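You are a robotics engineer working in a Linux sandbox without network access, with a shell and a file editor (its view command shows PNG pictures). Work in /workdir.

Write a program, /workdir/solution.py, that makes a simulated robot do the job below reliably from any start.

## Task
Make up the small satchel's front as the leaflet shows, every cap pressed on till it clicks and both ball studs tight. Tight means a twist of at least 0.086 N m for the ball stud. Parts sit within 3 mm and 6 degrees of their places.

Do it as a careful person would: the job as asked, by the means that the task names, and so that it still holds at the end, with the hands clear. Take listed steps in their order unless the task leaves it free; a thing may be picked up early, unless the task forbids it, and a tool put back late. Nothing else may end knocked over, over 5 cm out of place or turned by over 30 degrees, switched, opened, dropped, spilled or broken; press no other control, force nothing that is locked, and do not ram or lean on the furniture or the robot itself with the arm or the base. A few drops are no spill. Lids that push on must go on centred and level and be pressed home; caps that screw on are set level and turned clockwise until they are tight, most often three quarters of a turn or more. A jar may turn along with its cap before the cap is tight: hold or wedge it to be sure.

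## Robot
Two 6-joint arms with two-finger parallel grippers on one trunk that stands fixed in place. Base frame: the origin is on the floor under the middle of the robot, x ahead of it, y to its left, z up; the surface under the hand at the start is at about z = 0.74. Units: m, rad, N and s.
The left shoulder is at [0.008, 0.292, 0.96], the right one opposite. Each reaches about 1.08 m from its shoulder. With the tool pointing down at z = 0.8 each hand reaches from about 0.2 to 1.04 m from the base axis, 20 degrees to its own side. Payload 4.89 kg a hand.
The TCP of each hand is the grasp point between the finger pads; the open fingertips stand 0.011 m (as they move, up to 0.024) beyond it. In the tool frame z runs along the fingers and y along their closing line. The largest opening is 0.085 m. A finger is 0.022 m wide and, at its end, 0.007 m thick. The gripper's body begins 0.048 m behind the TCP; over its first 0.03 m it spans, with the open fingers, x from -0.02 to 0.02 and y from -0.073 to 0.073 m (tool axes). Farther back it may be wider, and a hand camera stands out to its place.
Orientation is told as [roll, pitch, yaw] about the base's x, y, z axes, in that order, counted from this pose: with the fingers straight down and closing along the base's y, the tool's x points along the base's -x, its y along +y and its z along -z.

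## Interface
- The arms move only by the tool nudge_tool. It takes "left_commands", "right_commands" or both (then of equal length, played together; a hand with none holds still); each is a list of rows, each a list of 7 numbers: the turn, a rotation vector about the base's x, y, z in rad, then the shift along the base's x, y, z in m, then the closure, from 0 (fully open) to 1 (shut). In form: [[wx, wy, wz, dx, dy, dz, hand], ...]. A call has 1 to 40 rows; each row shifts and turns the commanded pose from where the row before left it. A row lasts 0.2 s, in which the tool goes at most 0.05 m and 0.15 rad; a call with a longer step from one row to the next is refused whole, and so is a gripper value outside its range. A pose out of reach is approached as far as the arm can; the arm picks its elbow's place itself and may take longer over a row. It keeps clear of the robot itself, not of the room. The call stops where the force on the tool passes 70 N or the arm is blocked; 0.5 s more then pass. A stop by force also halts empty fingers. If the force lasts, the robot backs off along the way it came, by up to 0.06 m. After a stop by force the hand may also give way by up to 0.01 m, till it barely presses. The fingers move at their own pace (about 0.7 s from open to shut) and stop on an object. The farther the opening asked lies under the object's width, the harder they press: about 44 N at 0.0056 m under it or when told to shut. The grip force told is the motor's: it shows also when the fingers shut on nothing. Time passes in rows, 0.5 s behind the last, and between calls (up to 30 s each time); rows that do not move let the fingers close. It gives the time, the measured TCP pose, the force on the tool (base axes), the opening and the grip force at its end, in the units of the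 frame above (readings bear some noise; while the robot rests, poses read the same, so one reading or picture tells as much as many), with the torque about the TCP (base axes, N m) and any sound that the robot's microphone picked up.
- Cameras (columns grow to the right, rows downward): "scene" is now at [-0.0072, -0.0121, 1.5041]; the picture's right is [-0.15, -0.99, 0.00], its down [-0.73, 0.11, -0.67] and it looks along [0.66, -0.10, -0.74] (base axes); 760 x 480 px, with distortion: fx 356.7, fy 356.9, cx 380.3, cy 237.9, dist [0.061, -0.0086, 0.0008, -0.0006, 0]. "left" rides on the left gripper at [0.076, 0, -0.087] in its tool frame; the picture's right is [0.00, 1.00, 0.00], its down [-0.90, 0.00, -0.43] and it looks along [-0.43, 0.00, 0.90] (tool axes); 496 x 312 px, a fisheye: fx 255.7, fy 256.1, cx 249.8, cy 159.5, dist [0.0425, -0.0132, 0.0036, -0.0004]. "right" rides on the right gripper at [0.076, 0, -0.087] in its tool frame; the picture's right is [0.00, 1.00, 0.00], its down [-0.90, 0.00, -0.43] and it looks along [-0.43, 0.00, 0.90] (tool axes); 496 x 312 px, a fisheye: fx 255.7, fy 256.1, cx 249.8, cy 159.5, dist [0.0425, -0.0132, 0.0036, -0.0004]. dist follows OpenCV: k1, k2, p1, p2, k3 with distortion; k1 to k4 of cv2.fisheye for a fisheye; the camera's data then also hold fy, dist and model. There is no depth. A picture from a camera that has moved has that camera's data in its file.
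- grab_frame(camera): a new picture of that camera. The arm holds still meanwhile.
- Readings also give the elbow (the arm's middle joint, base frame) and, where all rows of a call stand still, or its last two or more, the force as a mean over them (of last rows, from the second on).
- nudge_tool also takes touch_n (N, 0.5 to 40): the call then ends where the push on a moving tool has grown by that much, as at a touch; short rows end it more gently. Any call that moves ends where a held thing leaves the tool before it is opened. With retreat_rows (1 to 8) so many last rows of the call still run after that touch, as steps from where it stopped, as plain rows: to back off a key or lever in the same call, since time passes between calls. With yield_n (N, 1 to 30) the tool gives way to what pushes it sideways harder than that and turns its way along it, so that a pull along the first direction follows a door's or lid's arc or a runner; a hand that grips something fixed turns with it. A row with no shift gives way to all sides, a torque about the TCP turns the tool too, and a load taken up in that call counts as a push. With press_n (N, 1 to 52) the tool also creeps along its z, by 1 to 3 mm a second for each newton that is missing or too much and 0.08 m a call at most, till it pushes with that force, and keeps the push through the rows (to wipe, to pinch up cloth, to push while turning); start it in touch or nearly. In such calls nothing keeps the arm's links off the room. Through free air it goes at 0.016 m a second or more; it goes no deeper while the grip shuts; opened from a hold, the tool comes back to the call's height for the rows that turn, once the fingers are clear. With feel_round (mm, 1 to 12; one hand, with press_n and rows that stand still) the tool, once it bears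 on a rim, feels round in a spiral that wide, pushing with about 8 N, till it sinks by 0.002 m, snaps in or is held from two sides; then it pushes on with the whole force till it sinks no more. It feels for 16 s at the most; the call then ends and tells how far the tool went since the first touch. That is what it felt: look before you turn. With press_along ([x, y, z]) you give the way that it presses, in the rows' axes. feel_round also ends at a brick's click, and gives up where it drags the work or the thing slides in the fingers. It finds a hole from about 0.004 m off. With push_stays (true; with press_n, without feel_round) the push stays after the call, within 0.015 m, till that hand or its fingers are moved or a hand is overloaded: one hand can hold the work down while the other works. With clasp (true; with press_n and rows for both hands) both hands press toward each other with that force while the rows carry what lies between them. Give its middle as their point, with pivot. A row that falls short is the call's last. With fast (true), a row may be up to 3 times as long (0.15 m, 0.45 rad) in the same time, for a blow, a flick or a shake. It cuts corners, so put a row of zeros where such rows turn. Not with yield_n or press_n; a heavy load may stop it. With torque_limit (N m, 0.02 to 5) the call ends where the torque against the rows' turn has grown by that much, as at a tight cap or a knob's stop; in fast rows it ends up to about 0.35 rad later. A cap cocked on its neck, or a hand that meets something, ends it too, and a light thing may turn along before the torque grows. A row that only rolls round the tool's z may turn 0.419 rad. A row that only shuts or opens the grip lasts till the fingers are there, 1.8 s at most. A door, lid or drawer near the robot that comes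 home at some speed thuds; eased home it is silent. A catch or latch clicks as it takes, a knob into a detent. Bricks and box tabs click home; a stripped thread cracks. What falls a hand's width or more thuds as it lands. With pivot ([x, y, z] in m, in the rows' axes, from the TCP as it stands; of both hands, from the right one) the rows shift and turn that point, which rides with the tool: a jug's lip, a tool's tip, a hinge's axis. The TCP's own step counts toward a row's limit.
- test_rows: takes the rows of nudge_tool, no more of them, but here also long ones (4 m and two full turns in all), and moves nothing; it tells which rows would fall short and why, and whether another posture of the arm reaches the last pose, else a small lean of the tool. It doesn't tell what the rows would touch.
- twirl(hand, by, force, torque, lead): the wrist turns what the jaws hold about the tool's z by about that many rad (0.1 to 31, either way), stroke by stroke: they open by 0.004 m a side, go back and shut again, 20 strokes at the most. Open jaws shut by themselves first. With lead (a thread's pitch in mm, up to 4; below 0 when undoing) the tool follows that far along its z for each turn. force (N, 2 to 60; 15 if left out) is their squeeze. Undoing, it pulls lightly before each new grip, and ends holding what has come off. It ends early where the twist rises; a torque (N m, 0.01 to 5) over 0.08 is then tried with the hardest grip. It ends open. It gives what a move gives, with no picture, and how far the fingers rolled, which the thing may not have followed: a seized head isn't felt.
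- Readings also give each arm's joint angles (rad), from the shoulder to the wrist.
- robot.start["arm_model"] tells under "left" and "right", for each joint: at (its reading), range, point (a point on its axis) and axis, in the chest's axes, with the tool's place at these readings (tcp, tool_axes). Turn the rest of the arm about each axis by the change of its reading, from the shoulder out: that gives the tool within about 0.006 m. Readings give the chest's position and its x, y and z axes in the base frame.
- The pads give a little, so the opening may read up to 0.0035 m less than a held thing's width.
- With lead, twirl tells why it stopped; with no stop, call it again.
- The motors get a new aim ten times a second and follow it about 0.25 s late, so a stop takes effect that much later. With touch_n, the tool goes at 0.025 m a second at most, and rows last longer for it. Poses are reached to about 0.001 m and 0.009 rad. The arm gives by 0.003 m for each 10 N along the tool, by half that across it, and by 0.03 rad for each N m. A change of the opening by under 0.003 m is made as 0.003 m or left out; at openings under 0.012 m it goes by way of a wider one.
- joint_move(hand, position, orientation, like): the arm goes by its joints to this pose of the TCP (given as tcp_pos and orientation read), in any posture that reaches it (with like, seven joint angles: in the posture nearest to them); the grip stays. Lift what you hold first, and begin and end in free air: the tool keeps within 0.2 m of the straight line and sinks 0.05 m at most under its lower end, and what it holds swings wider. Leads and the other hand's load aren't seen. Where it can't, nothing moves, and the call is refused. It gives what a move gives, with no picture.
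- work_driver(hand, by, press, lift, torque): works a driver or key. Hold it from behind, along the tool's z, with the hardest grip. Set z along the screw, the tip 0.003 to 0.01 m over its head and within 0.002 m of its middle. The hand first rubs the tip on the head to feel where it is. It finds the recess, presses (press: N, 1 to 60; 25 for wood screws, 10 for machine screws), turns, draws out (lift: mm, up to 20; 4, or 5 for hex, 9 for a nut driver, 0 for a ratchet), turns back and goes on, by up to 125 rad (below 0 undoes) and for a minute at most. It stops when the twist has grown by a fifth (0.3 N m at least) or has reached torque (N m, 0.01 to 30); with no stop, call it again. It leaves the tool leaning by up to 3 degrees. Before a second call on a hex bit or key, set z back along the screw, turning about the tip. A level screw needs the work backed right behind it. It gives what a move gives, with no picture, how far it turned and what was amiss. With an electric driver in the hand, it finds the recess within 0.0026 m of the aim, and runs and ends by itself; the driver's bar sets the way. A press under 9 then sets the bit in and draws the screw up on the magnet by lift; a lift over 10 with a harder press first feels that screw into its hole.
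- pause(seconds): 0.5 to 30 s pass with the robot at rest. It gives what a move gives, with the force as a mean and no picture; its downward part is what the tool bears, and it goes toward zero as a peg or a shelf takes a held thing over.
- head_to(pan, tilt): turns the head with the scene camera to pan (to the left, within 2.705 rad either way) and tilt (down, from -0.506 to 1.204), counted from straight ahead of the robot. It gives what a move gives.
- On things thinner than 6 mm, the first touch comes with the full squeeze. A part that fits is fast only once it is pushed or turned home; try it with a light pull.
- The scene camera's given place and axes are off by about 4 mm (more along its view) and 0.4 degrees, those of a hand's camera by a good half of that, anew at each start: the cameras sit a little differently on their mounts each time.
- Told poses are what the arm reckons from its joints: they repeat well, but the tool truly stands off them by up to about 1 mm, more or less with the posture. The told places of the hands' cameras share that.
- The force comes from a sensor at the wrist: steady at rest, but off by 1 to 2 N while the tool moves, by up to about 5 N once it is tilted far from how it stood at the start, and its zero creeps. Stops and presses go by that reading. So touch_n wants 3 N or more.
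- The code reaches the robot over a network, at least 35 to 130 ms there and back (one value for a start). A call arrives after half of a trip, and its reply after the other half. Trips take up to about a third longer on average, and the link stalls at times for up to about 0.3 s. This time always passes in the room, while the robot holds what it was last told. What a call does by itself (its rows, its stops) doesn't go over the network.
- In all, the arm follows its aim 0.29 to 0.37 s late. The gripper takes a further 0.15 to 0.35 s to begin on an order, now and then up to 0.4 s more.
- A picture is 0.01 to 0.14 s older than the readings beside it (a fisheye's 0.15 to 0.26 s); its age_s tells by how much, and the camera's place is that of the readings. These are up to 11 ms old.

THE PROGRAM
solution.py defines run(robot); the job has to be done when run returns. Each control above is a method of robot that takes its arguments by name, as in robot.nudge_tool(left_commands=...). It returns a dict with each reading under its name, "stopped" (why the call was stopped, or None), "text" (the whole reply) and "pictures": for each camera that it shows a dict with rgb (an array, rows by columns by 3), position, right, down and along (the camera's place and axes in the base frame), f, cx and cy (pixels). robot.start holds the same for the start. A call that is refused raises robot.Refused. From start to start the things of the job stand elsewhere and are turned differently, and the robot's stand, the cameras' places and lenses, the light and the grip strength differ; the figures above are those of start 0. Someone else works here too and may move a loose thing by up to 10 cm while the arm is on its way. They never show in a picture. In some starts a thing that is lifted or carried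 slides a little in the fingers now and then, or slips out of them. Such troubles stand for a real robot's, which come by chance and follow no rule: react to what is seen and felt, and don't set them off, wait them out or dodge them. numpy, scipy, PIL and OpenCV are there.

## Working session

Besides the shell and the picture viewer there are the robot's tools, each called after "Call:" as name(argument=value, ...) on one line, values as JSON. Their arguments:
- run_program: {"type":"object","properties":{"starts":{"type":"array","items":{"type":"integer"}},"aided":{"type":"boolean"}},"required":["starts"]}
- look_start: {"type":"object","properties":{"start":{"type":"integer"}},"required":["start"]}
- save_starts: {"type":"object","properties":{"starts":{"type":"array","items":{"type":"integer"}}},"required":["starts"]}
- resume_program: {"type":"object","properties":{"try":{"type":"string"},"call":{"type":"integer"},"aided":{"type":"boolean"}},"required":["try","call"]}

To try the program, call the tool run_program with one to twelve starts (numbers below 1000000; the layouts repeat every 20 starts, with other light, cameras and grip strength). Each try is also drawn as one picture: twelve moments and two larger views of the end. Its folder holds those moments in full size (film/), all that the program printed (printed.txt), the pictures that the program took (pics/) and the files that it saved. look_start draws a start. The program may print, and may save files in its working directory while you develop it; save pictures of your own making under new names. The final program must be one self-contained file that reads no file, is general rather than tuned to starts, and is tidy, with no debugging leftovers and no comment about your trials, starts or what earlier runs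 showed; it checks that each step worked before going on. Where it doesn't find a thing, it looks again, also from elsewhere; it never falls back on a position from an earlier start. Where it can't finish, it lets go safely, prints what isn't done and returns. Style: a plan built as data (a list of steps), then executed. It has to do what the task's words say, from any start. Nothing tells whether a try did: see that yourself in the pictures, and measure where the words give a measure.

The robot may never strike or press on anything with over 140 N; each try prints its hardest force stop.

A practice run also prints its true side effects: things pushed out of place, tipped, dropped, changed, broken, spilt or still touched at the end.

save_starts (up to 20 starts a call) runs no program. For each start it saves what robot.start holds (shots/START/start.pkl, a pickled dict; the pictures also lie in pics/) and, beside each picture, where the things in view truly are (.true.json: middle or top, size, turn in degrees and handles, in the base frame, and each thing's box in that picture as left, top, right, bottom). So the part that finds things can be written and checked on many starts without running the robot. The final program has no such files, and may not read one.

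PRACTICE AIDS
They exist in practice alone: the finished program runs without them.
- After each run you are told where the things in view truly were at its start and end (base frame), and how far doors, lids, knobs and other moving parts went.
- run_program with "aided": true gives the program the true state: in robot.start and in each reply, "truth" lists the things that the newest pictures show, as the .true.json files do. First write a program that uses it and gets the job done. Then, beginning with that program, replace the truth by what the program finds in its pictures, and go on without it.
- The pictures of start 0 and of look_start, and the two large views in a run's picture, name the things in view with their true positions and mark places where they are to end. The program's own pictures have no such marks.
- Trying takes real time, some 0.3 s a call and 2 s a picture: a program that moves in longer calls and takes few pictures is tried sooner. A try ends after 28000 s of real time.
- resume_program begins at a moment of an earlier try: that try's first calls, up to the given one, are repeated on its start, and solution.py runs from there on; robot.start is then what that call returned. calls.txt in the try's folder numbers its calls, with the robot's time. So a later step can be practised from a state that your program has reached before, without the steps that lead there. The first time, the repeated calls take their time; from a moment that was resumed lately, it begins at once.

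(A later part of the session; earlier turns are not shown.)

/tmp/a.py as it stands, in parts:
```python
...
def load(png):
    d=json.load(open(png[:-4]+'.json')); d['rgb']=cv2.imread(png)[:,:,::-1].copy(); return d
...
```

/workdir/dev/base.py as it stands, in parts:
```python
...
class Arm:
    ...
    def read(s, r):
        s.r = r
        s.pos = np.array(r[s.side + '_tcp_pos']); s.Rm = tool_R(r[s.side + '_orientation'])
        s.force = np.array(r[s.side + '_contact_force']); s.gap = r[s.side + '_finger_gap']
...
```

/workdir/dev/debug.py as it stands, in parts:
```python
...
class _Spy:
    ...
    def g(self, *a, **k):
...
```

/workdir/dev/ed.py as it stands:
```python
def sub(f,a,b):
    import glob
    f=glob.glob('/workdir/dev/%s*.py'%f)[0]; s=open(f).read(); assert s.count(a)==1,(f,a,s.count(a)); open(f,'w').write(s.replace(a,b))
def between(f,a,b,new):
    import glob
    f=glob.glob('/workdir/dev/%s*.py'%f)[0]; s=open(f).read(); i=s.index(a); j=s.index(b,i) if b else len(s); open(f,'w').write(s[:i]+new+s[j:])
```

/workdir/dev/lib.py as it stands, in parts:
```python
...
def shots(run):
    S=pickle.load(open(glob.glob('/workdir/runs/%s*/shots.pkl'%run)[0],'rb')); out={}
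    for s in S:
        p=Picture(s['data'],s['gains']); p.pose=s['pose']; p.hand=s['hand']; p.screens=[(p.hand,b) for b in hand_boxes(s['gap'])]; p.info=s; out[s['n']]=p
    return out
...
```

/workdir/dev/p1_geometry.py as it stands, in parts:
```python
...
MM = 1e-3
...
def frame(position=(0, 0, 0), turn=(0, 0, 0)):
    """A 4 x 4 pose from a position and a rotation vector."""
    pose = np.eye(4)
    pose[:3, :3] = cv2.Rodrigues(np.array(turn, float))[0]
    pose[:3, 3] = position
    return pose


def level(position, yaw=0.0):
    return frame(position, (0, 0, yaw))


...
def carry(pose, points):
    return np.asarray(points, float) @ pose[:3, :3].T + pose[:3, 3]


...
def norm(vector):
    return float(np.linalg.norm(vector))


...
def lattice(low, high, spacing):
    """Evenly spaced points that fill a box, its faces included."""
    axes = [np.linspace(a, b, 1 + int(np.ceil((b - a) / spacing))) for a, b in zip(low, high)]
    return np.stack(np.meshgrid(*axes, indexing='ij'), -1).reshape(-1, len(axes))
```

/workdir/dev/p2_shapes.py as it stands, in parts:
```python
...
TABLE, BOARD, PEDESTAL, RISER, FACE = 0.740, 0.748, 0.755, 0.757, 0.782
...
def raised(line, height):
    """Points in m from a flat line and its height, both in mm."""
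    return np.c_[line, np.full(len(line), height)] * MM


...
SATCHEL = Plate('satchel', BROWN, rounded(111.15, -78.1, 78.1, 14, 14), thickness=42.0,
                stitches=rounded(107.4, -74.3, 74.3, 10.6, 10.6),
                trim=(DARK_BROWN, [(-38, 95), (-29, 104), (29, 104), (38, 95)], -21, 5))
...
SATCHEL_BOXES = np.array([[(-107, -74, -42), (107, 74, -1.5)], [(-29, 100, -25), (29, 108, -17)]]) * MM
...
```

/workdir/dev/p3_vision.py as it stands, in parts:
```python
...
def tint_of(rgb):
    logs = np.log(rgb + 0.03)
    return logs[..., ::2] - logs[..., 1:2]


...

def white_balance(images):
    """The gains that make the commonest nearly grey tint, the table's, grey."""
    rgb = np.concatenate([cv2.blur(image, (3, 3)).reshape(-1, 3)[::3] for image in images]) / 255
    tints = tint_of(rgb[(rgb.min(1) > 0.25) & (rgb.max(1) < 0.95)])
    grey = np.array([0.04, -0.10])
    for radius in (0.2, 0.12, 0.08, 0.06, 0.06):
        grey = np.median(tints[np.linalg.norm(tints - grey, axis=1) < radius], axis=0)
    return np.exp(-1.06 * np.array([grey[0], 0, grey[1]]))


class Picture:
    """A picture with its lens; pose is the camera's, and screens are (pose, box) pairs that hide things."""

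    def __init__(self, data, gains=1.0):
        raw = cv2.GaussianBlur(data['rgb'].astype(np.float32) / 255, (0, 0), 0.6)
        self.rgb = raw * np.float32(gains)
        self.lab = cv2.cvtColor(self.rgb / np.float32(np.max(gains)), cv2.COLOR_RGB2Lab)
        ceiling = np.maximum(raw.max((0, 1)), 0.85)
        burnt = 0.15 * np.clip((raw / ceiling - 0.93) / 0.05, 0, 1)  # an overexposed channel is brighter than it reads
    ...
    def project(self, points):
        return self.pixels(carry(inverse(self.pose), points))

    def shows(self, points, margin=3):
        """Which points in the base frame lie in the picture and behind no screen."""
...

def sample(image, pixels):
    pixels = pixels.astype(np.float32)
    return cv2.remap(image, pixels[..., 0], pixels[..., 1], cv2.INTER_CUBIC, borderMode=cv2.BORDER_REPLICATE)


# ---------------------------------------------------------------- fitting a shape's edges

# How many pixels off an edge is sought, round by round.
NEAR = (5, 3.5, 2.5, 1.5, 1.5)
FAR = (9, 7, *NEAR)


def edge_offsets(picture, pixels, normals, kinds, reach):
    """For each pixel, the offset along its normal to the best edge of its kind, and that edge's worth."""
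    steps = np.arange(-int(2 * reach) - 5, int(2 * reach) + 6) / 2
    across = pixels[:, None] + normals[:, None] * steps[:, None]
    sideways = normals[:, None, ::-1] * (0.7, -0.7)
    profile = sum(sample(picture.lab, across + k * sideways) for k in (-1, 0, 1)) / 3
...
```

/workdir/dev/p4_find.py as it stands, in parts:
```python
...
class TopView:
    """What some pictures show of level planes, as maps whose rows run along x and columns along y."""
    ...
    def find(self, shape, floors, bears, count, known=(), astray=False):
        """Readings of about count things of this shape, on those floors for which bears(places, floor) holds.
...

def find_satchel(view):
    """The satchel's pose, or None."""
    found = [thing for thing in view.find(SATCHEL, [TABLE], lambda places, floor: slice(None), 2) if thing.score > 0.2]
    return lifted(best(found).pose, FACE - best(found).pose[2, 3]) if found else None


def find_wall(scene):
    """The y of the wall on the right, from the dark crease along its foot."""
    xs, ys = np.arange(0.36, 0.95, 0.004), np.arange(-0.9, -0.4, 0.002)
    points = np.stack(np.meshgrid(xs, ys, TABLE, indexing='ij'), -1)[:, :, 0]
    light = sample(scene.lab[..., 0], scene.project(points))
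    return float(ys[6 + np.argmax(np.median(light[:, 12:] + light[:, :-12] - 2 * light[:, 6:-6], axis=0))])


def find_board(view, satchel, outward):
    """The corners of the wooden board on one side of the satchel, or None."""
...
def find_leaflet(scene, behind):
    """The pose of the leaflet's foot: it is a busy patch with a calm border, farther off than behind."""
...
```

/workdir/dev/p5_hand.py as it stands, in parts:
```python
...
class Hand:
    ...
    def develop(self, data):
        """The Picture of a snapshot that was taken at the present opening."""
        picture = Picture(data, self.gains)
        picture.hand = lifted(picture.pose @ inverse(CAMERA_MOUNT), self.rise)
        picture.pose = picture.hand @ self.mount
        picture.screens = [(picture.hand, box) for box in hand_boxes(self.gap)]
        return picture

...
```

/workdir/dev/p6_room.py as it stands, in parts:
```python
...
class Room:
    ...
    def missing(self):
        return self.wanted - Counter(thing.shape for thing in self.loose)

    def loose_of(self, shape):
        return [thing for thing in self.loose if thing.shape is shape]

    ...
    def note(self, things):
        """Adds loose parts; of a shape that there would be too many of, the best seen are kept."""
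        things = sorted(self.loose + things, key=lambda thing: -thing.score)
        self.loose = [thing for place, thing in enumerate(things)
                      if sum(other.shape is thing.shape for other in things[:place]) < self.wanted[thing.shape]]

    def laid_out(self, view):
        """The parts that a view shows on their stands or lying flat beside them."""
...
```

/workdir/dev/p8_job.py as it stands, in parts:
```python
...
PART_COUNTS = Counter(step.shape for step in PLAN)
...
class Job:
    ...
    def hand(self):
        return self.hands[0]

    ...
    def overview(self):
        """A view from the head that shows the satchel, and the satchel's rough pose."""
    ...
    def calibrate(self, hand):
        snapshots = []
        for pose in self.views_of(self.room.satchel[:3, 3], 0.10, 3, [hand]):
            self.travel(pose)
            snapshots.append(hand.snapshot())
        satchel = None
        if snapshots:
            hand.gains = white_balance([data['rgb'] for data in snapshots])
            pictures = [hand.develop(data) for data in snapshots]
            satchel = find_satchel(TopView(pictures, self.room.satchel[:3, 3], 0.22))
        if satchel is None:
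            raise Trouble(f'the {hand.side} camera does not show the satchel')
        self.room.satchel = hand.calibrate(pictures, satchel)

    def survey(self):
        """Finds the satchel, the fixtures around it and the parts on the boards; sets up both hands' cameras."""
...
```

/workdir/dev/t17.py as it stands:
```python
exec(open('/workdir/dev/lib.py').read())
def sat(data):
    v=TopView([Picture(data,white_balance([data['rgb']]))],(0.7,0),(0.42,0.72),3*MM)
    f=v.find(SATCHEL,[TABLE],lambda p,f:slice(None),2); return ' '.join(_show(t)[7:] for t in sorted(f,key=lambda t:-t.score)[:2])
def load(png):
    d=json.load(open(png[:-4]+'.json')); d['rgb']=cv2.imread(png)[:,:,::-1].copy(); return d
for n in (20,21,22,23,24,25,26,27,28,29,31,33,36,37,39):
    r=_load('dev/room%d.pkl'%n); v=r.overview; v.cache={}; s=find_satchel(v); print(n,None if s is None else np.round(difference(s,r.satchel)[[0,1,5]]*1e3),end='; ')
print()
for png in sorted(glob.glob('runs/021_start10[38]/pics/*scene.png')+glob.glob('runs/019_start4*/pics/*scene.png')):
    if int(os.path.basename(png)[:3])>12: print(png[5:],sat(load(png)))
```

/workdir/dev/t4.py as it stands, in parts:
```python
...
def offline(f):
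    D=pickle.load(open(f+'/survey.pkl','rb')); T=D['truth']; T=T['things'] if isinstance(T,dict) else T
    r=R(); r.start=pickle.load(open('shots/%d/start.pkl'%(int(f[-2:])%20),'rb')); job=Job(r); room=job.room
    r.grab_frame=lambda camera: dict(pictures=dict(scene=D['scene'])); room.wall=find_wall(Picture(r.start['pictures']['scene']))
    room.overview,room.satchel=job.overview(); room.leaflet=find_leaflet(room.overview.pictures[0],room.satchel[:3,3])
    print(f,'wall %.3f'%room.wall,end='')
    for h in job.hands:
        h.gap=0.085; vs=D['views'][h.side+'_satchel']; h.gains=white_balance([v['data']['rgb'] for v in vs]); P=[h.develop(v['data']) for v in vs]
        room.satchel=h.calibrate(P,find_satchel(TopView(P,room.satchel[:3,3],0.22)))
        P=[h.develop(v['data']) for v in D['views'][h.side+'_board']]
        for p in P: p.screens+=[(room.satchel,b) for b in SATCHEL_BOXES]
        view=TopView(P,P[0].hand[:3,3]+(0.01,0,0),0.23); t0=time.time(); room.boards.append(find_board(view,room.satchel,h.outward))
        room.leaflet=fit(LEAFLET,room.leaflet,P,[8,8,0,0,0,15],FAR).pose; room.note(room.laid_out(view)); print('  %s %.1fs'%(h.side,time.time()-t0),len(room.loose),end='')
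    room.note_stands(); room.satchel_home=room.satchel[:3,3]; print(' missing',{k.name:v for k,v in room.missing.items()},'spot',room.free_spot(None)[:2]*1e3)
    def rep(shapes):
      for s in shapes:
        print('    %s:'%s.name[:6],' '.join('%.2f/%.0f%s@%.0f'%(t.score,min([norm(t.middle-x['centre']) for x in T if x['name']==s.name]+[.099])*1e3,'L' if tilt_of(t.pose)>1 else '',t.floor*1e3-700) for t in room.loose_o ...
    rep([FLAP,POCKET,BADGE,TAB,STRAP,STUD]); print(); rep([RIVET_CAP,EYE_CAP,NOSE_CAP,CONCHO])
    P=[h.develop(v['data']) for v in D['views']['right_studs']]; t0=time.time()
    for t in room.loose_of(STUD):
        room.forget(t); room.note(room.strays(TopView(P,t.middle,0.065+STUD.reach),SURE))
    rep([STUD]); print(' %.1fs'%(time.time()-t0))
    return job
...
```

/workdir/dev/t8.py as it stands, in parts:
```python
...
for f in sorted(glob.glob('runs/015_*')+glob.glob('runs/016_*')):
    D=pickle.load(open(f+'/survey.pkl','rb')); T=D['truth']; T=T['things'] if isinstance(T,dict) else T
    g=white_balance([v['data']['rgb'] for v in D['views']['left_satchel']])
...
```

```bash
cd /workdir; export OMP_NUM_THREADS=1 OPENBLAS_NUM_THREADS=1; cat > dev/t19.py <<'EOF'
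exec(open('/workdir/dev/lib.py').read())
N=[n for n in list(range(20))+list(range(200,279))+[115]]
rows=[]
for n in N:
    S=pickle.load(open('shots/%d/start.pkl'%n,'rb')); T=json.load(open('shots/%d/pics/000_scene.true.json'%n))['things']
    d=S['pictures']['scene']; g=white_balance([d['rgb']]); p=Picture(d,g)
    sat=[t for t in T if t['name']=='small satchel']
    if not sat: print(n,'no sat'); continue
    sat=sat[0]; pose=level((*sat['centre'][:2],FACE),np.radians(sat['yaw']))@frame((0,-0.016,0))
    pts=carry(pose,SATCHEL.inner); t=np.median(sample(p.tint,p.project(pts)[None])[0],0)
    rgb=np.median(sample(d['rgb'].astype(np.float32),p.project(pts)[None])[0],0)
    tp=carry(pose,raised(lattice((-60,-200),(60,-130),20),-42)); tt=np.median(sample(p.tint,p.project(tp)[None])[0],0); trgb=np.median(sample(d['rgb'].astype(np.float32),p.project(tp)[None])[0],0)
    rows.append((n,*np.log(g[::2]),*t[:2],*tt[:2],*rgb,*trgb))
for r in sorted(rows,key=lambda r:r[1]-r[2]): print('%3d gain %5.2f %5.2f sat %5.2f %5.2f table %5.2f %5.2f  rgb %3d %3d %3d  table %3d %3d %3d'%r)
EOF
python3 dev/t19.py | awk 'NR<=14||NR%6==0||NR>90'
```

```text
210 gain -0.13  0.18 sat  0.42 -0.34 table -0.00 -0.01  rgb 133  74  42  table 147 128 106
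257 gain -0.13  0.18 sat  0.43 -0.34 table  0.00 -0.00  rgb 150  83  48  table 163 143 120
219 gain -0.10  0.19 sat  0.43 -0.34 table -0.00 -0.01  rgb 163  94  52  table 170 153 125
229 gain -0.09  0.20 sat  0.43 -0.33 table  0.00 -0.01  rgb 145  84  47  table 147 134 109
256 gain -0.11  0.18 sat  0.42 -0.34 table -0.00 -0.00  rgb 160  91  52  table 172 154 129
238 gain -0.11  0.17 sat  0.42 -0.34 table  0.02 -0.02  rgb 117  64  36  table 107  94  77
246 gain -0.10  0.17 sat  0.43 -0.34 table  0.01 -0.02  rgb 134  76  43  table 123 109  90
207 gain -0.09  0.18 sat  0.41 -0.34 table -0.00  0.01  rgb 167  99  57  table 182 167 140
254 gain -0.10  0.16 sat  0.43 -0.34 table  0.01 -0.02  rgb 137  78  45  table 139 125 104
261 gain -0.07  0.19 sat  0.42 -0.34 table  0.01 -0.09  rgb 153  91  52  table 147 134  92
225 gain -0.09  0.17 sat  0.43 -0.33 table  0.00 -0.01  rgb 145  84  49  table 145 133 112
269 gain -0.08  0.17 sat  0.41 -0.33 table -0.00 -0.01  rgb 153  90  52  table 147 137 112
227 gain -0.10  0.15 sat  0.43 -0.34 table -0.00 -0.00  rgb 153  88  52  table 162 147 127
272 gain -0.07  0.18 sat  0.42 -0.34 table  0.00 -0.01  rgb 138  82  47  table 143 133 110
  7 gain -0.07  0.17 sat  0.41 -0.34 table -0.00 -0.00  rgb 169 102  60  table 163 153 127
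218 gain -0.08  0.14 sat  0.43 -0.34 table  0.02 -0.02  rgb 120  68  40  table 110  98  84
212 gain -0.06  0.15 sat  0.42 -0.33 table -0.00 -0.00  rgb 138  82  49  table 144 136 118
244 gain -0.07  0.13 sat  0.42 -0.32 table  0.01 -0.02  rgb 152  90  55  table 130 120 103
  6 gain -0.04  0.13 sat  0.40 -0.33 table -0.00 -0.00  rgb 173 109  66  table 167 162 141
242 gain -0.06  0.11 sat  0.43 -0.33 table  0.19 -0.23  rgb 138  83  51  table 121 101  72
 11 gain -0.04  0.12 sat  0.42 -0.33 table -0.00 -0.00  rgb 143  87  54  table 152 146 129
208 gain -0.04  0.11 sat  0.43 -0.32 table  0.00 -0.00  rgb 147  89  55  table 148 142 126
234 gain -0.05  0.09 sat  0.41 -0.32 table  0.00  0.00  rgb 174 106  68  table 183 174 159
248 gain -0.03  0.10 sat  0.42 -0.33 table  0.01 -0.01  rgb 135  83  52  table 139 133 120
250 gain  0.00  0.12 sat  0.40 -0.32 table -0.00  0.01  rgb 167 109  69  table 163 163 146
 15 gain -0.01  0.09 sat  0.41 -0.35 table -0.00 -0.00  rgb 141  90  56  table 150 149 135
200 gain -0.04  0.05 sat  0.43 -0.32 table  0.00 -0.00  rgb 151  92  61  table 164 158 150
275 gain -0.01  0.07 sat  0.41 -0.33 table -0.00 -0.00  rgb 158 100  64  table 158 156 145
268 gain  0.01  0.09 sat  0.42 -0.32 table -0.00  0.00  rgb 156 101  65  table 164 167 152
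115 gain -0.01  0.07 sat  0.73 -0.53 table  0.30 -0.19  rgb 190  87  44  table 204 147 112
213 gain -0.01  0.05 sat  0.42 -0.32 table  0.17 -0.20  rgb 137  86  57  table 114 101  80
214 gain  0.01  0.07 sat  0.42 -0.33 table  0.01 -0.02  rgb 125  81  52  table 114 115 104
235 gain -0.04  0.01 sat  0.42 -0.32 table -0.00  0.00  rgb 154  95  67  table 166 159 158
255 gain -0.01  0.04 sat  0.42 -0.33 table  0.00 -0.00  rgb 143  89  60  table 151 149 144
267 gain  0.01  0.04 sat  0.42 -0.32 table  0.00 -0.00  rgb 115  74  49  table 124 125 120
226 gain  0.04  0.05 sat  0.42 -0.31 table  0.00 -0.01  rgb 136  89  60  table 121 124 117
217 gain  0.02  0.01 sat  0.42 -0.33 table  0.00  0.00  rgb 144  95  65  table 157 160 159
```

```bash
cd /workdir; export OMP_NUM_THREADS=1 OPENBLAS_NUM_THREADS=1; python3 dev/t19.py > /tmp/t19.txt; awk '$7<0.36||$7>0.48||$8>-0.28||$8<-0.38' /tmp/t19.txt; tail -8 /tmp/t19.txt; python3 -c "
import cv2,numpy as np
a=cv2.imread('runs/022_start115/pics/000_scene.png'); l=cv2.imread('runs/022_start115/pics/000_left.png'); r=cv2.imread('runs/022_start115/pics/000_right.png')
b=np.vstack([cv2.resize(l,(380,240)),cv2.resize(r,(380,240))]); cv2.imwrite('pics/a.png',np.hstack([a,b]))"
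```

```text
210 gain -0.13  0.18 sat  0.42 -0.34 table -0.00 -0.01  rgb 133  74  42  table 147 128 106
257 gain -0.13  0.18 sat  0.43 -0.34 table  0.00 -0.00  rgb 150  83  48  table 163 143 120
219 gain -0.10  0.19 sat  0.43 -0.34 table -0.00 -0.01  rgb 163  94  52  table 170 153 125
229 gain -0.09  0.20 sat  0.43 -0.33 table  0.00 -0.01  rgb 145  84  47  table 147 134 109
256 gain -0.11  0.18 sat  0.42 -0.34 table -0.00 -0.00  rgb 160  91  52  table 172 154 129
238 gain -0.11  0.17 sat  0.42 -0.34 table  0.02 -0.02  rgb 117  64  36  table 107  94  77
246 gain -0.10  0.17 sat  0.43 -0.34 table  0.01 -0.02  rgb 134  76  43  table 123 109  90
207 gain -0.09  0.18 sat  0.41 -0.34 table -0.00  0.01  rgb 167  99  57  table 182 167 140
254 gain -0.10  0.16 sat  0.43 -0.34 table  0.01 -0.02  rgb 137  78  45  table 139 125 104
261 gain -0.07  0.19 sat  0.42 -0.34 table  0.01 -0.09  rgb 153  91  52  table 147 134  92
225 gain -0.09  0.17 sat  0.43 -0.33 table  0.00 -0.01  rgb 145  84  49  table 145 133 112
269 gain -0.08  0.17 sat  0.41 -0.33 table -0.00 -0.01  rgb 153  90  52  table 147 137 112
227 gain -0.10  0.15 sat  0.43 -0.34 table -0.00 -0.00  rgb 153  88  52  table 162 147 127
272 gain -0.07  0.18 sat  0.42 -0.34 table  0.00 -0.01  rgb 138  82  47  table 143 133 110
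  9 gain -0.09  0.16 sat  0.44 -0.35 table -0.00 -0.01  rgb 134  77  44  table 152 139 119
 16 gain -0.10  0.15 sat  0.44 -0.36 table  0.00 -0.01  rgb 118  66  38  table 137 124 106
  5 gain -0.07  0.18 sat  0.42 -0.32 table -0.00 -0.01  rgb 145  87  51  table 147 138 115
  7 gain -0.07  0.17 sat  0.41 -0.34 table -0.00 -0.00  rgb 169 102  60  table 163 153 127
277 gain -0.09  0.15 sat  0.41 -0.34 table -0.00  0.01  rgb 154  91  53  table 171 157 136
209 gain -0.07  0.16 sat  0.43 -0.34 table  0.01 -0.01  rgb 133  78  45  table 131 121 100
232 gain -0.08  0.16 sat  0.42 -0.33 table -0.01  0.00  rgb 138  81  47  table 151 142 122
266 gain -0.09  0.14 sat  0.43 -0.33 table  0.02 -0.02  rgb 138  80  48  table 125 112  96
 18 gain -0.08  0.15 sat  0.43 -0.33 table  0.03 -0.02  rgb 138  79  46  table 125 113  95
218 gain -0.08  0.14 sat  0.43 -0.34 table  0.02 -0.02  rgb 120  68  40  table 110  98  84
278 gain -0.07  0.15 sat  0.42 -0.33 table  0.02 -0.03  rgb 150  90  53  table 140 128 108
276 gain -0.07  0.15 sat  0.43 -0.34 table  0.00 -0.00  rgb 145  86  51  table 160 149 130
206 gain -0.08  0.14 sat  0.42 -0.32 table  0.01 -0.01  rgb 161  95  57  table 148 136 118
  8 gain -0.06  0.15 sat  0.41 -0.33 table  0.00 -0.01  rgb 160  98  58  table 161 151 129
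259 gain -0.09  0.12 sat  0.41 -0.32 table -0.00  0.01  rgb 170  99  62  table 179 163 147
212 gain -0.06  0.15 sat  0.42 -0.33 table -0.00 -0.00  rgb 138  82  49  table 144 136 118
222 gain -0.06  0.15 sat  0.43 -0.34 table  0.19 -0.24  rgb 148  88  51  table 137 113  78
241 gain -0.08  0.13 sat  0.42 -0.32 table  0.01 -0.06  rgb 157  93  57  table 162 141 105
253 gain -0.07  0.13 sat  0.42 -0.32 table  0.16 -0.19  rgb 151  90  55  table 126 108  85
 17 gain -0.04  0.16 sat  0.41 -0.33 table -0.00  0.01  rgb 153  94  55  table 167 161 139
 13 gain -0.05  0.15 sat  0.42 -0.32 table  0.16 -0.19  rgb 150  91  55  table 133 121  91
244 gain -0.07  0.13 sat  0.42 -0.32 table  0.01 -0.02  rgb 152  90  55  table 130 120 103
262 gain -0.06  0.14 sat  0.42 -0.34 table  0.19 -0.24  rgb 144  87  52  table 144 114  76
247 gain -0.08  0.11 sat  0.43 -0.33 table  0.01 -0.01  rgb 120  69  42  table 122 112  99
224 gain -0.06  0.13 sat  0.42 -0.32 table  0.01 -0.01  rgb 150  90  55  table 134 126 109
243 gain -0.05  0.13 sat  0.42 -0.33 table -0.00  0.01  rgb 162  98  60  table 177 169 148
220 gain -0.07  0.12 sat  0.41 -0.32 table  0.00 -0.00  rgb 171 103  64  table 170 159 142
  6 gain -0.04  0.13 sat  0.40 -0.33 table -0.00 -0.00  rgb 173 109  66  table 167 162 141
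211 gain -0.04  0.13 sat  0.42 -0.32 table -0.00 -0.01  rgb 159  97  60  table 161 155 135
221 gain -0.04  0.13 sat  0.42 -0.32 table  0.01 -0.04  rgb 145  89  54  table 147 134 102
233 gain -0.04  0.14 sat  0.42 -0.32 table  0.18 -0.21  rgb 158  98  60  table 141 125  93
245 gain -0.06  0.11 sat  0.43 -0.32 table -0.00 -0.01  rgb 139  82  52  table 147 139 123
  2 gain -0.05  0.12 sat  0.41 -0.35 table  0.18 -0.23  rgb 164 101  61  table 163 129  99
242 gain -0.06  0.11 sat  0.43 -0.33 table  0.19 -0.23  rgb 138  83  51  table 121 101  72
252 gain -0.04  0.12 sat  0.42 -0.32 table -0.01  0.00  rgb 145  89  55  table 155 149 132
270 gain -0.04  0.13 sat  0.42 -0.33 table  0.00 -0.00  rgb 140  86  51  table 147 141 124
 14 gain -0.04  0.12 sat  0.43 -0.34 table  0.01 -0.02  rgb 140  85  51  table 126 119 104
258 gain -0.06  0.11 sat  0.42 -0.31 table  0.02 -0.01  rgb 129  77  48  table 120 111  99
249 gain -0.05  0.11 sat  0.42 -0.32 table -0.00 -0.01  rgb 148  90  56  table 146 139 123
 11 gain -0.04  0.12 sat  0.42 -0.33 table -0.00 -0.00  rgb 143  87  54  table 152 146 129
240 gain -0.03  0.13 sat  0.41 -0.33 table -0.00  0.00  rgb 159  99  61  table 184 180 158
205 gain -0.06  0.10 sat  0.42 -0.32 table -0.00 -0.00  rgb 136  82  51  table 137 131 117
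202 gain -0.06  0.10 sat  0.43 -0.33 table  0.19 -0.23  rgb 144  86  53  table 134 106  80
271 gain -0.03  0.13 sat  0.42 -0.33 table -0.01  0.00  rgb 139  86  53  table 150 146 129
236 gain -0.02  0.13 sat  0.41 -0.33 table -0.00  0.01  rgb 168 105  65  table 179 175 155
208 gain -0.04  0.11 sat  0.43 -0.32 table  0.00 -0.00  rgb 147  89  55  table 148 142 126
263 gain -0.01  0.14 sat  0.43 -0.34 table -0.00 -0.01  rgb 129  80  47  table 148 146 125
230 gain -0.05  0.10 sat  0.43 -0.33 table -0.00 -0.01  rgb 130  78  48  table 133 127 114
273 gain -0.05  0.09 sat  0.42 -0.32 table  0.18 -0.22  rgb 177 109  69  table 147 128  97
  4 gain -0.01  0.13 sat  0.41 -0.32 table  0.00 -0.02  rgb 156  99  60  table 136 134 115
215 gain -0.03  0.12 sat  0.43 -0.33 table  0.00 -0.01  rgb 136  83  51  table 141 136 120
234 gain -0.05  0.09 sat  0.41 -0.32 table  0.00  0.00  rgb 174 106  68  table 183 174 159
  1 gain -0.02  0.13 sat  0.42 -0.33 table  0.01 -0.06  rgb 145  90  56  table 149 137 101
231 gain -0.05  0.09 sat  0.43 -0.32 table -0.00 -0.00  rgb 142  85  54  table 152 144 132
228 gain -0.03  0.11 sat  0.43 -0.33 table  0.00 -0.01  rgb 135  82  51  table 144 138 124
216 gain -0.03  0.11 sat  0.43 -0.32 table -0.00 -0.00  rgb 145  89  56  table 160 156 140
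260 gain -0.05  0.08 sat  0.41 -0.33 table  0.00 -0.00  rgb 152  93  60  table 152 145 131
248 gain -0.03  0.10 sat  0.42 -0.33 table  0.01 -0.01  rgb 135  83  52  table 139 133 120
203 gain -0.04  0.09 sat  0.43 -0.33 table  0.00 -0.01  rgb 134  82  51  table 129 124 113
237 gain -0.06  0.07 sat  0.43 -0.32 table -0.00 -0.00  rgb 120  70  45  table 123 116 108
264 gain -0.01  0.12 sat  0.43 -0.33 table  0.00 -0.02  rgb 123  77  47  table 123 121 105
 10 gain -0.01  0.11 sat  0.43 -0.33 table -0.00 -0.01  rgb 117  74  45  table 115 114 100
223 gain -0.04  0.08 sat  0.43 -0.33 table -0.00 -0.00  rgb 138  83  53  table 156 149 137
250 gain  0.00  0.12 sat  0.40 -0.32 table -0.00  0.01  rgb 167 109  69  table 163 163 146
265 gain -0.02  0.09 sat  0.42 -0.31 table -0.00 -0.00  rgb 151  95  62  table 146 143 131
204 gain -0.02  0.09 sat  0.42 -0.31 table -0.00  0.00  rgb 142  89  58  table 155 152 140
251 gain  0.01  0.11 sat  0.41 -0.33 table -0.00  0.01  rgb 157 102  63  table 166 167 150
201 gain  0.00  0.10 sat  0.41 -0.32 table  0.01 -0.07  rgb 146  95  60  table 147 142 111
274 gain  0.00  0.10 sat  0.43 -0.32 table  0.01 -0.01  rgb 138  88  55  table 120 120 106
 15 gain -0.01  0.09 sat  0.41 -0.35 table -0.00 -0.00  rgb 141  90  56  table 150 149 135
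 12 gain -0.01  0.09 sat  0.42 -0.31 table -0.00  0.01  rgb 149  94  61  table 155 153 142
  0 gain -0.03  0.07 sat  0.43 -0.32 table  0.00 -0.01  rgb 133  82  53  table 134 129 119
239 gain -0.03  0.07 sat  0.43 -0.34 table  0.00 -0.00  rgb 129  79  50  table 139 135 125
 19 gain -0.01  0.09 sat  0.42 -0.32 table  0.00  0.00  rgb 152  97  62  table 160 159 147
  3 gain -0.03  0.06 sat  0.43 -0.33 table -0.00 -0.01  rgb 128  78  50  table 138 135 126
200 gain -0.04  0.05 sat  0.43 -0.32 table  0.00 -0.00  rgb 151  92  61  table 164 158 150
275 gain -0.01  0.07 sat  0.41 -0.33 table -0.00 -0.00  rgb 158 100  64  table 158 156 145
268 gain  0.01  0.09 sat  0.42 -0.32 table -0.00  0.00  rgb 156 101  65  table 164 167 152
115 gain -0.01  0.07 sat  0.73 -0.53 table  0.30 -0.19  rgb 190  87  44  table 204 147 112
213 gain -0.01  0.05 sat  0.42 -0.32 table  0.17 -0.20  rgb 137  86  57  table 114 101  80
214 gain  0.01  0.07 sat  0.42 -0.33 table  0.01 -0.02  rgb 125  81  52  table 114 115 104
235 gain -0.04  0.01 sat  0.42 -0.32 table -0.00  0.00  rgb 154  95  67  table 166 159 158
255 gain -0.01  0.04 sat  0.42 -0.33 table  0.00 -0.00  rgb 143  89  60  table 151 149 144
267 gain  0.01  0.04 sat  0.42 -0.32 table  0.00 -0.00  rgb 115  74  49  table 124 125 120
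226 gain  0.04  0.05 sat  0.42 -0.31 table  0.00 -0.01  rgb 136  89  60  table 121 124 117
217 gain  0.02  0.01 sat  0.42 -0.33 table  0.00  0.00  rgb 144  95  65  table 157 160 159
115 gain -0.01  0.07 sat  0.73 -0.53 table  0.30 -0.19  rgb 190  87  44  table 204 147 112
213 gain -0.01  0.05 sat  0.42 -0.32 table  0.17 -0.20  rgb 137  86  57  table 114 101  80
214 gain  0.01  0.07 sat  0.42 -0.33 table  0.01 -0.02  rgb 125  81  52  table 114 115 104
235 gain -0.04  0.01 sat  0.42 -0.32 table -0.00  0.00  rgb 154  95  67  table 166 159 158
255 gain -0.01  0.04 sat  0.42 -0.33 table  0.00 -0.00  rgb 143  89  60  table 151 149 144
267 gain  0.01  0.04 sat  0.42 -0.32 table  0.00 -0.00  rgb 115  74  49  table 124 125 120
226 gain  0.04  0.05 sat  0.42 -0.31 table  0.00 -0.01  rgb 136  89  60  table 121 124 117
217 gain  0.02  0.01 sat  0.42 -0.33 table  0.00  0.00  rgb 144  95  65  table 157 160 159
```

View /workdir/pics/a.png

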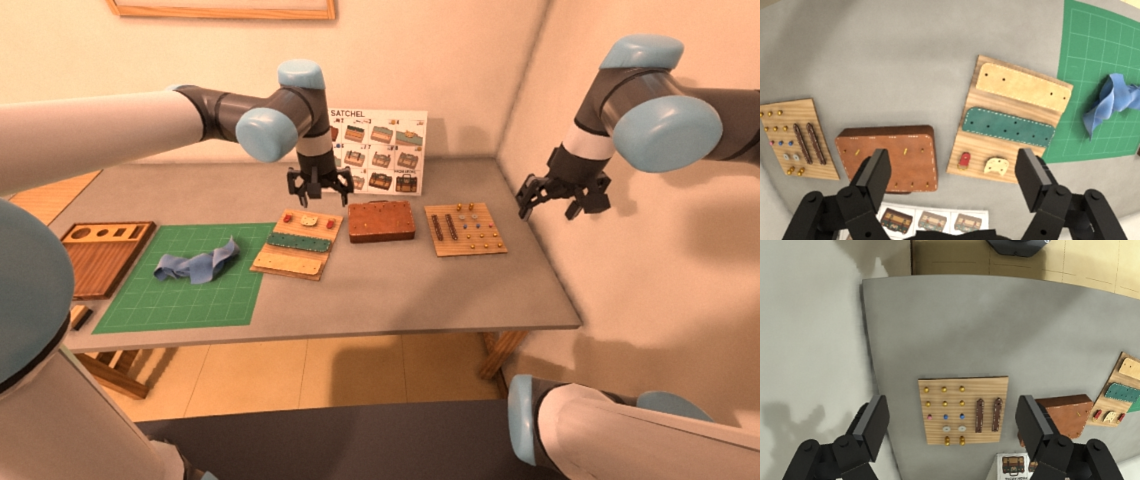

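```bash
cd /workdir; export OMP_NUM_THREADS=1 OPENBLAS_NUM_THREADS=1; cat > dev/t20.py <<'EOF'
exec(open('/workdir/dev/lib.py').read())
def wb2(snapshots):
    table = lattice((0.42, -0.5, TABLE), (1.0, 0.4, TABLE), 0.006)
    rgb = np.vstack([sample(picture.rgb, picture.project(table[picture.shows(table)])[None])[0] for picture in map(Picture, snapshots)])
    n=len(rgb); lum=np.median(rgb[:,1])
    tints = tint_of(rgb[(rgb.max(1) > 0.25) & (rgb.max(1) < 0.95)])
    some = tints[::len(tints) // 300 + 1]
    crowd = np.sum(np.linalg.norm(some[:, None] - some, axis=-1) < 0.04, axis=1)
    grey = some[np.argmax(crowd)]
    for _ in range(3): grey = np.median(tints[np.linalg.norm(tints - grey, axis=1) < 0.06], axis=0)
    other=crowd[np.linalg.norm(some-grey,axis=1)>0.12].max()
    return np.exp(-1.06 * np.array([grey[0], 0, grey[1]])), crowd.max(), other, lum
if __name__=='__main__':
  N=[n for n in list(range(20))+list(range(200,279))+[115]]; R=[]
  for n in N:
    S=pickle.load(open('shots/%d/start.pkl'%n,'rb'))
    for c in ('scene','left','right'):
        d=S['pictures'][c]; g=white_balance([d['rgb']]); g2,a,b,lum=wb2([d]); gr=d['rgb'][...,1].astype(np.float32)
        noise=np.median(abs(gr-cv2.blur(gr,(3,3))))
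        R.append((n,c,*np.log(g[::2]),*np.log(g2[::2]),a,b,lum,noise,(d['rgb'].max(2)>250).mean()))
  A=np.array([r[2:] for r in R],float)
  for c in range(3): print(np.percentile(A[c::3],[0,5,50,95,100],axis=0))
  for r,a in zip(R,A):
    if abs(a[:2]-a[2:4]).max()>0.03 or a[4]<1.5*a[5] or a[6]<0.35 or a[6]>0.8 or a[7]>3.5 or a[8]>0.15: print(r[:2],a)
EOF
python3 dev/t20.py
```

```text
[[ -0.13   0.01  -0.34   0.01 142.    22.     0.4    0.44   0.  ]
 [ -0.1    0.05  -0.11   0.06 147.9   23.95   0.42   0.56   0.  ]
 [ -0.05   0.12  -0.06   0.13 167.5   33.     0.51   0.89   0.  ]
 [  0.01   0.18   0.01   0.19 184.05  42.05   0.61   1.44   0.05]
 [  0.04   0.2    0.04   0.28 191.    47.     0.63   1.56   0.18]]
[[ -0.24   0.01  -0.24   0.02 118.    23.     0.37   0.56   0.  ]
 [ -0.12   0.05  -0.12   0.05 133.85  26.     0.45   0.56   0.  ]
 [ -0.05   0.13  -0.05   0.13 160.    33.5    0.54   0.94   0.  ]
 [ -0.01   0.2   -0.01   0.2  180.    41.05   0.63   1.56   0.05]
 [  0.01   0.25   0.01   0.25 189.    48.     0.75   1.67   0.1 ]]
[[ -0.13   0.04  -0.13   0.04 138.    26.     0.37   0.44   0.  ]
 [ -0.12   0.06  -0.12   0.06 149.95  29.     0.41   0.55   0.  ]
 [ -0.05   0.13  -0.05   0.13 172.5   41.     0.52   0.67   0.  ]
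 [  0.01   0.19   0.02   0.19 192.05  53.     0.61   1.44   0.03]
 [  0.05   0.21   0.05   0.22 201.    55.     0.7    1.44   0.08]]
(115, 'scene') [ -0.01   0.07  -0.34   0.28 173.    26.     0.48   0.89   0.18]
```

```bash
cd /workdir; export OMP_NUM_THREADS=1 OPENBLAS_NUM_THREADS=1; mkdir -p old/dev_022; cp dev/p[0-9]_*.py dev/debug.py old/dev_022/; cat > /tmp/e.py <<'EOF'
exec(open('/workdir/dev/ed.py').read())
between('p3','def white_balance','class Picture','')
sub('p3','''def sample(image, pixels):
    pixels = pixels.astype(np.float32)
    return cv2.remap(image, pixels[..., 0], pixels[..., 1], cv2.INTER_CUBIC, borderMode=cv2.BORDER_REPLICATE)
''','''def sample(image, pixels):
    pixels = pixels.astype(np.float32)
    return cv2.remap(image, pixels[..., 0], pixels[..., 1], cv2.INTER_CUBIC, borderMode=cv2.BORDER_REPLICATE)


def white_balance(snapshots):
    """The gains that make the commonest tint on the table, which is its own, grey."""
    table = lattice((0.36, -0.55, TABLE), (1.0, 0.4, TABLE), 0.006)
    rgb = np.vstack([sample(picture.rgb, picture.project(table)[None])[0, picture.shows(table)]
                     for picture in map(Picture, snapshots)])
    tints = tint_of(rgb[(rgb.max(1) > 0.25) & (rgb.max(1) < 0.95)])
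    some = tints[::1 + len(tints) // 300]
    grey = some[np.argmax(np.sum(np.linalg.norm(some[:, None] - some, axis=-1) < 0.04, axis=1))]
    for _ in range(3):
        grey = np.median(tints[np.linalg.norm(tints - grey, axis=1) < 0.06], axis=0)
    return np.exp(-1.06 * np.array([grey[0], 0, grey[1]]))
''')
sub('p8',"white_balance([data['rgb']])","white_balance([data])")
sub('p8',"white_balance([data['rgb'] for data in snapshots])","white_balance(snapshots)")
EOF
python3 /tmp/e.py; sed -i "s/white_balance(\[data\['rgb'\]\])/white_balance([data])/; s/white_balance(\[d\['rgb'\]\])/white_balance([d])/; s/white_balance(\[v\['data'\]\['rgb'\] for v in vs\])/white_balance([v['data'] for v in vs])/; s/room.free_spot(None)/room.free_spots(None)[0]/" dev/t4.py dev/t17.py dev/t19.py
cat > dev/t21.py <<'EOF'
exec(open('/workdir/dev/lib.py').read())
D=[]
for run in sorted(glob.glob('runs/02[12]_start*')+glob.glob('runs/019_start*')):
    L=pickle.load(open(run+'/shots.pkl','rb'))
    for side in ('left','right'):
        s=[s for s in L if s['side']==side][:3]
        if s: D.append(np.log(white_balance([x['data'] for x in s])/s[0]['gains'])[::2])
print(len(D),np.min(D,0),np.max(D,0))
exec(open('/workdir/dev/t17.py').read().split('for n in (20')[0])
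print(sat(load('runs/022_start115/pics/004_scene.png')))
EOF
python3 dev/t21.py; ls runs/015* runs/014* | head -30
```

```text
58 [-0. -0.] [0. 0.]
(743.6 -38.1 779.6 y-87.5 t0.0) s0.28 (705.3 -39.6 783.5 y92.8 t0.0) s0.15
runs/014_start3:
calls.txt
film
film.png
pics
printed.txt
solution.py

runs/015_start20:
calls.txt
film
film.png
pics
printed.txt
solution.py
survey.pkl

runs/015_start21:
calls.txt
film
film.png
pics
printed.txt
solution.py
survey.pkl

runs/015_start22:
calls.txt
film
film.png
```

```bash
cd /workdir; export OMP_NUM_THREADS=1 OPENBLAS_NUM_THREADS=1; cat > dev/t22.py <<'EOF'
exec(open('/workdir/dev/lib.py').read())
class R: pass
CASTS=dict(none=(1,1,1),orange=(1.33,0.98,0.85),blue=(0.78,0.98,1.4),green=(0.85,1.15,0.85),dark=(0.5,0.5,0.5),bright=(1.35,1.35,1.35))
def alter(d,c):
    d=dict(d); im=d['rgb'].astype(np.float32)
    if c=='blur': im=cv2.GaussianBlur(im,(0,0),1.0)
    elif c=='noise': im=im+np.random.default_rng(0).normal(0,6,im.shape)
    else: im=im*CASTS[c]
    d['rgb']=np.clip(im,0,255).astype(np.uint8); return d
def offline(f,c):
    D=pickle.load(open(f+'/survey.pkl','rb')); T=D['truth']; T=T['things'] if isinstance(T,dict) else T
    r=R(); r.start=pickle.load(open('shots/%d/start.pkl'%(int(f[-2:])%20),'rb')); job=Job(r); room=job.room
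    sc=alter(D['scene'],c); r.grab_frame=lambda camera: dict(pictures=dict(scene=sc)); r.head_to=lambda **k:None
    v=TopView([Picture(sc,white_balance([sc]))],(0.7,0),(0.42,0.72),3*MM)
    print(f[-2:],'%-6s'%c,'scene',['%.2f'%t.score for t in sorted(v.find(SATCHEL,[TABLE],lambda p,f:slice(None),2),key=lambda t:-t.score)[:2]],end=' ')
    room.wall=find_wall(Picture(r.start['pictures']['scene']))
    room.overview,room.satchel=job.overview(); room.leaflet=find_leaflet(room.overview.pictures[0],room.satchel[:3,3])
    for h in job.hands:
        h.gap=0.085; vs=[alter(v['data'],c) for v in D['views'][h.side+'_satchel']]; h.gains=white_balance(vs); P=[h.develop(v) for v in vs]
        room.satchel=h.calibrate(P,find_satchel(TopView(P,room.satchel[:3,3],0.22)))
        P=[h.develop(alter(v['data'],c)) for v in D['views'][h.side+'_board']]
        for p in P: p.screens+=[(room.satchel,b) for b in SATCHEL_BOXES]
        view=TopView(P,P[0].hand[:3,3]+(0.01,0,0),0.23); b=find_board(view,room.satchel,h.outward); room.boards+=[b] if b is not None else []
        room.note(room.laid_out(view))
    print('boards',[np.round(np.linalg.norm(np.diff(b,axis=0),axis=1)[:2]*1e3).astype(int).tolist() for b in room.boards],'miss',{k.name:v for k,v in room.missing.items()},end=' ')
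    for s in PART_COUNTS:
        if room.loose_of(s): print(s.name[:4],'%.2f/%.0f'%(min(t.score for t in room.loose_of(s)),max(min([norm(t.middle-x['centre']) for x in T if x['name']==s.name]+[.099]) for t in room.loose_of(s))*1e3),end=' ')
    print()
for f in sys.argv[2:]:
    for c in sys.argv[1].split(','):
        try: offline(f,c)
        except Exception as e: print('FAIL',type(e).__name__,e)
EOF
time python3 dev/t22.py none,orange,blue,green,dark,bright,blur,noise runs/015_start20 runs/015_start23 runs/015_start27
```

```text
Still running in the background as job /tmp/bash_jobs.1000/4a824c60c03e (pid 7956).
```

```bash
cat /tmp/bash_jobs.1000/4a824c60c03e/stdout /tmp/bash_jobs.1000/4a824c60c03e/stderr; cd /workdir; grep -h -A3 " drag Drag" runs/02[12]*/log.txt | grep "=feel" | head -20
```

```text
[  67  170.3 p23]   =feel 10.7 xy [-0.42  0.07] F[0.3 1.  0.8] ()
[ 136  301.3 p43]   =feel 7.9 xy [ 0.66 -0.19] F[ 0.  -1.   1.1] ()
[ 122  269.7 p36]   =feel 8.5 xy [ 0.09 -0.12] F[-0.2  0.5  1.8] ()
[  72  158.3 p23]   =feel 7.6 xy [ 0.41 -0.52] F[-0.3  0.1  1.1] ()
[  79  175.8 p23]   =feel 7.0 xy [-0.49 -0.02] F[0.2 0.  1.1] ()
[  86  193.9 p23]   =feel 10.1 xy [ 0.51 -0.62] F[0.  0.4 0.1] ()
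[  93  213.9 p23]   =feel 9.6 xy [ 0.91 -0.92] F[-0.5  0.1  0.3] ()
[ 101  235.9 p23]   =feel 3.5 xy [0.21 0.35] F[0.4 0.3 1.2] ()
[ 108  253.5 p23]   =feel 3.5 xy [-0.19 -0.05] F[0.6 1.  0.9] ()
[ 115  272.4 p23]   =feel 3.5 xy [-0.29 -0.15] F[ 0.  -0.1  1.5] ()
[ 122  289.0 p23]   =feel 6.2 xy [0.37 0.18] F[0.  0.3 1.8] ()
[ 130  309.6 p23]   =feel 6.2 xy [0.06 0.12] F[-0.1  0.2  0.2] ()
[ 137  325.8 p23]   =feel 0.1 xy [-0.6   0.22] F[-0.1  0.2 -0.3] ()
[ 144  345.1 p23]   =feel 0.2 xy [-1.1   0.22] F[-0.3  0.3 -0.3] ()
[ 152  367.6 p23]   =feel -0.3 xy [ 0.61 -0.02] F[-0.1  0.4  0.2] ()
[ 159  383.2 p23]   =feel -0.6 xy [0.11 0.65] F[0.6 0.4 0.8] ()
[ 166  401.6 p23]   =feel -0.4 xy [ 0.01 -0.05] F[-0.2  1.   0.7] ()
[ 173  421.2 p23]   =feel -0.3 xy [ 0.01 -0.05] F[0.  0.1 0.6] ()
[ 217  500.6 p37]   =feel 7.4 xy [0.08 0.27] F[-0.4  0.   0.5] ()
[ 223  515.5 p37]   =feel 7.5 xy [-0.42 -0.03] F[0.1 0.9 1. ] ()
```

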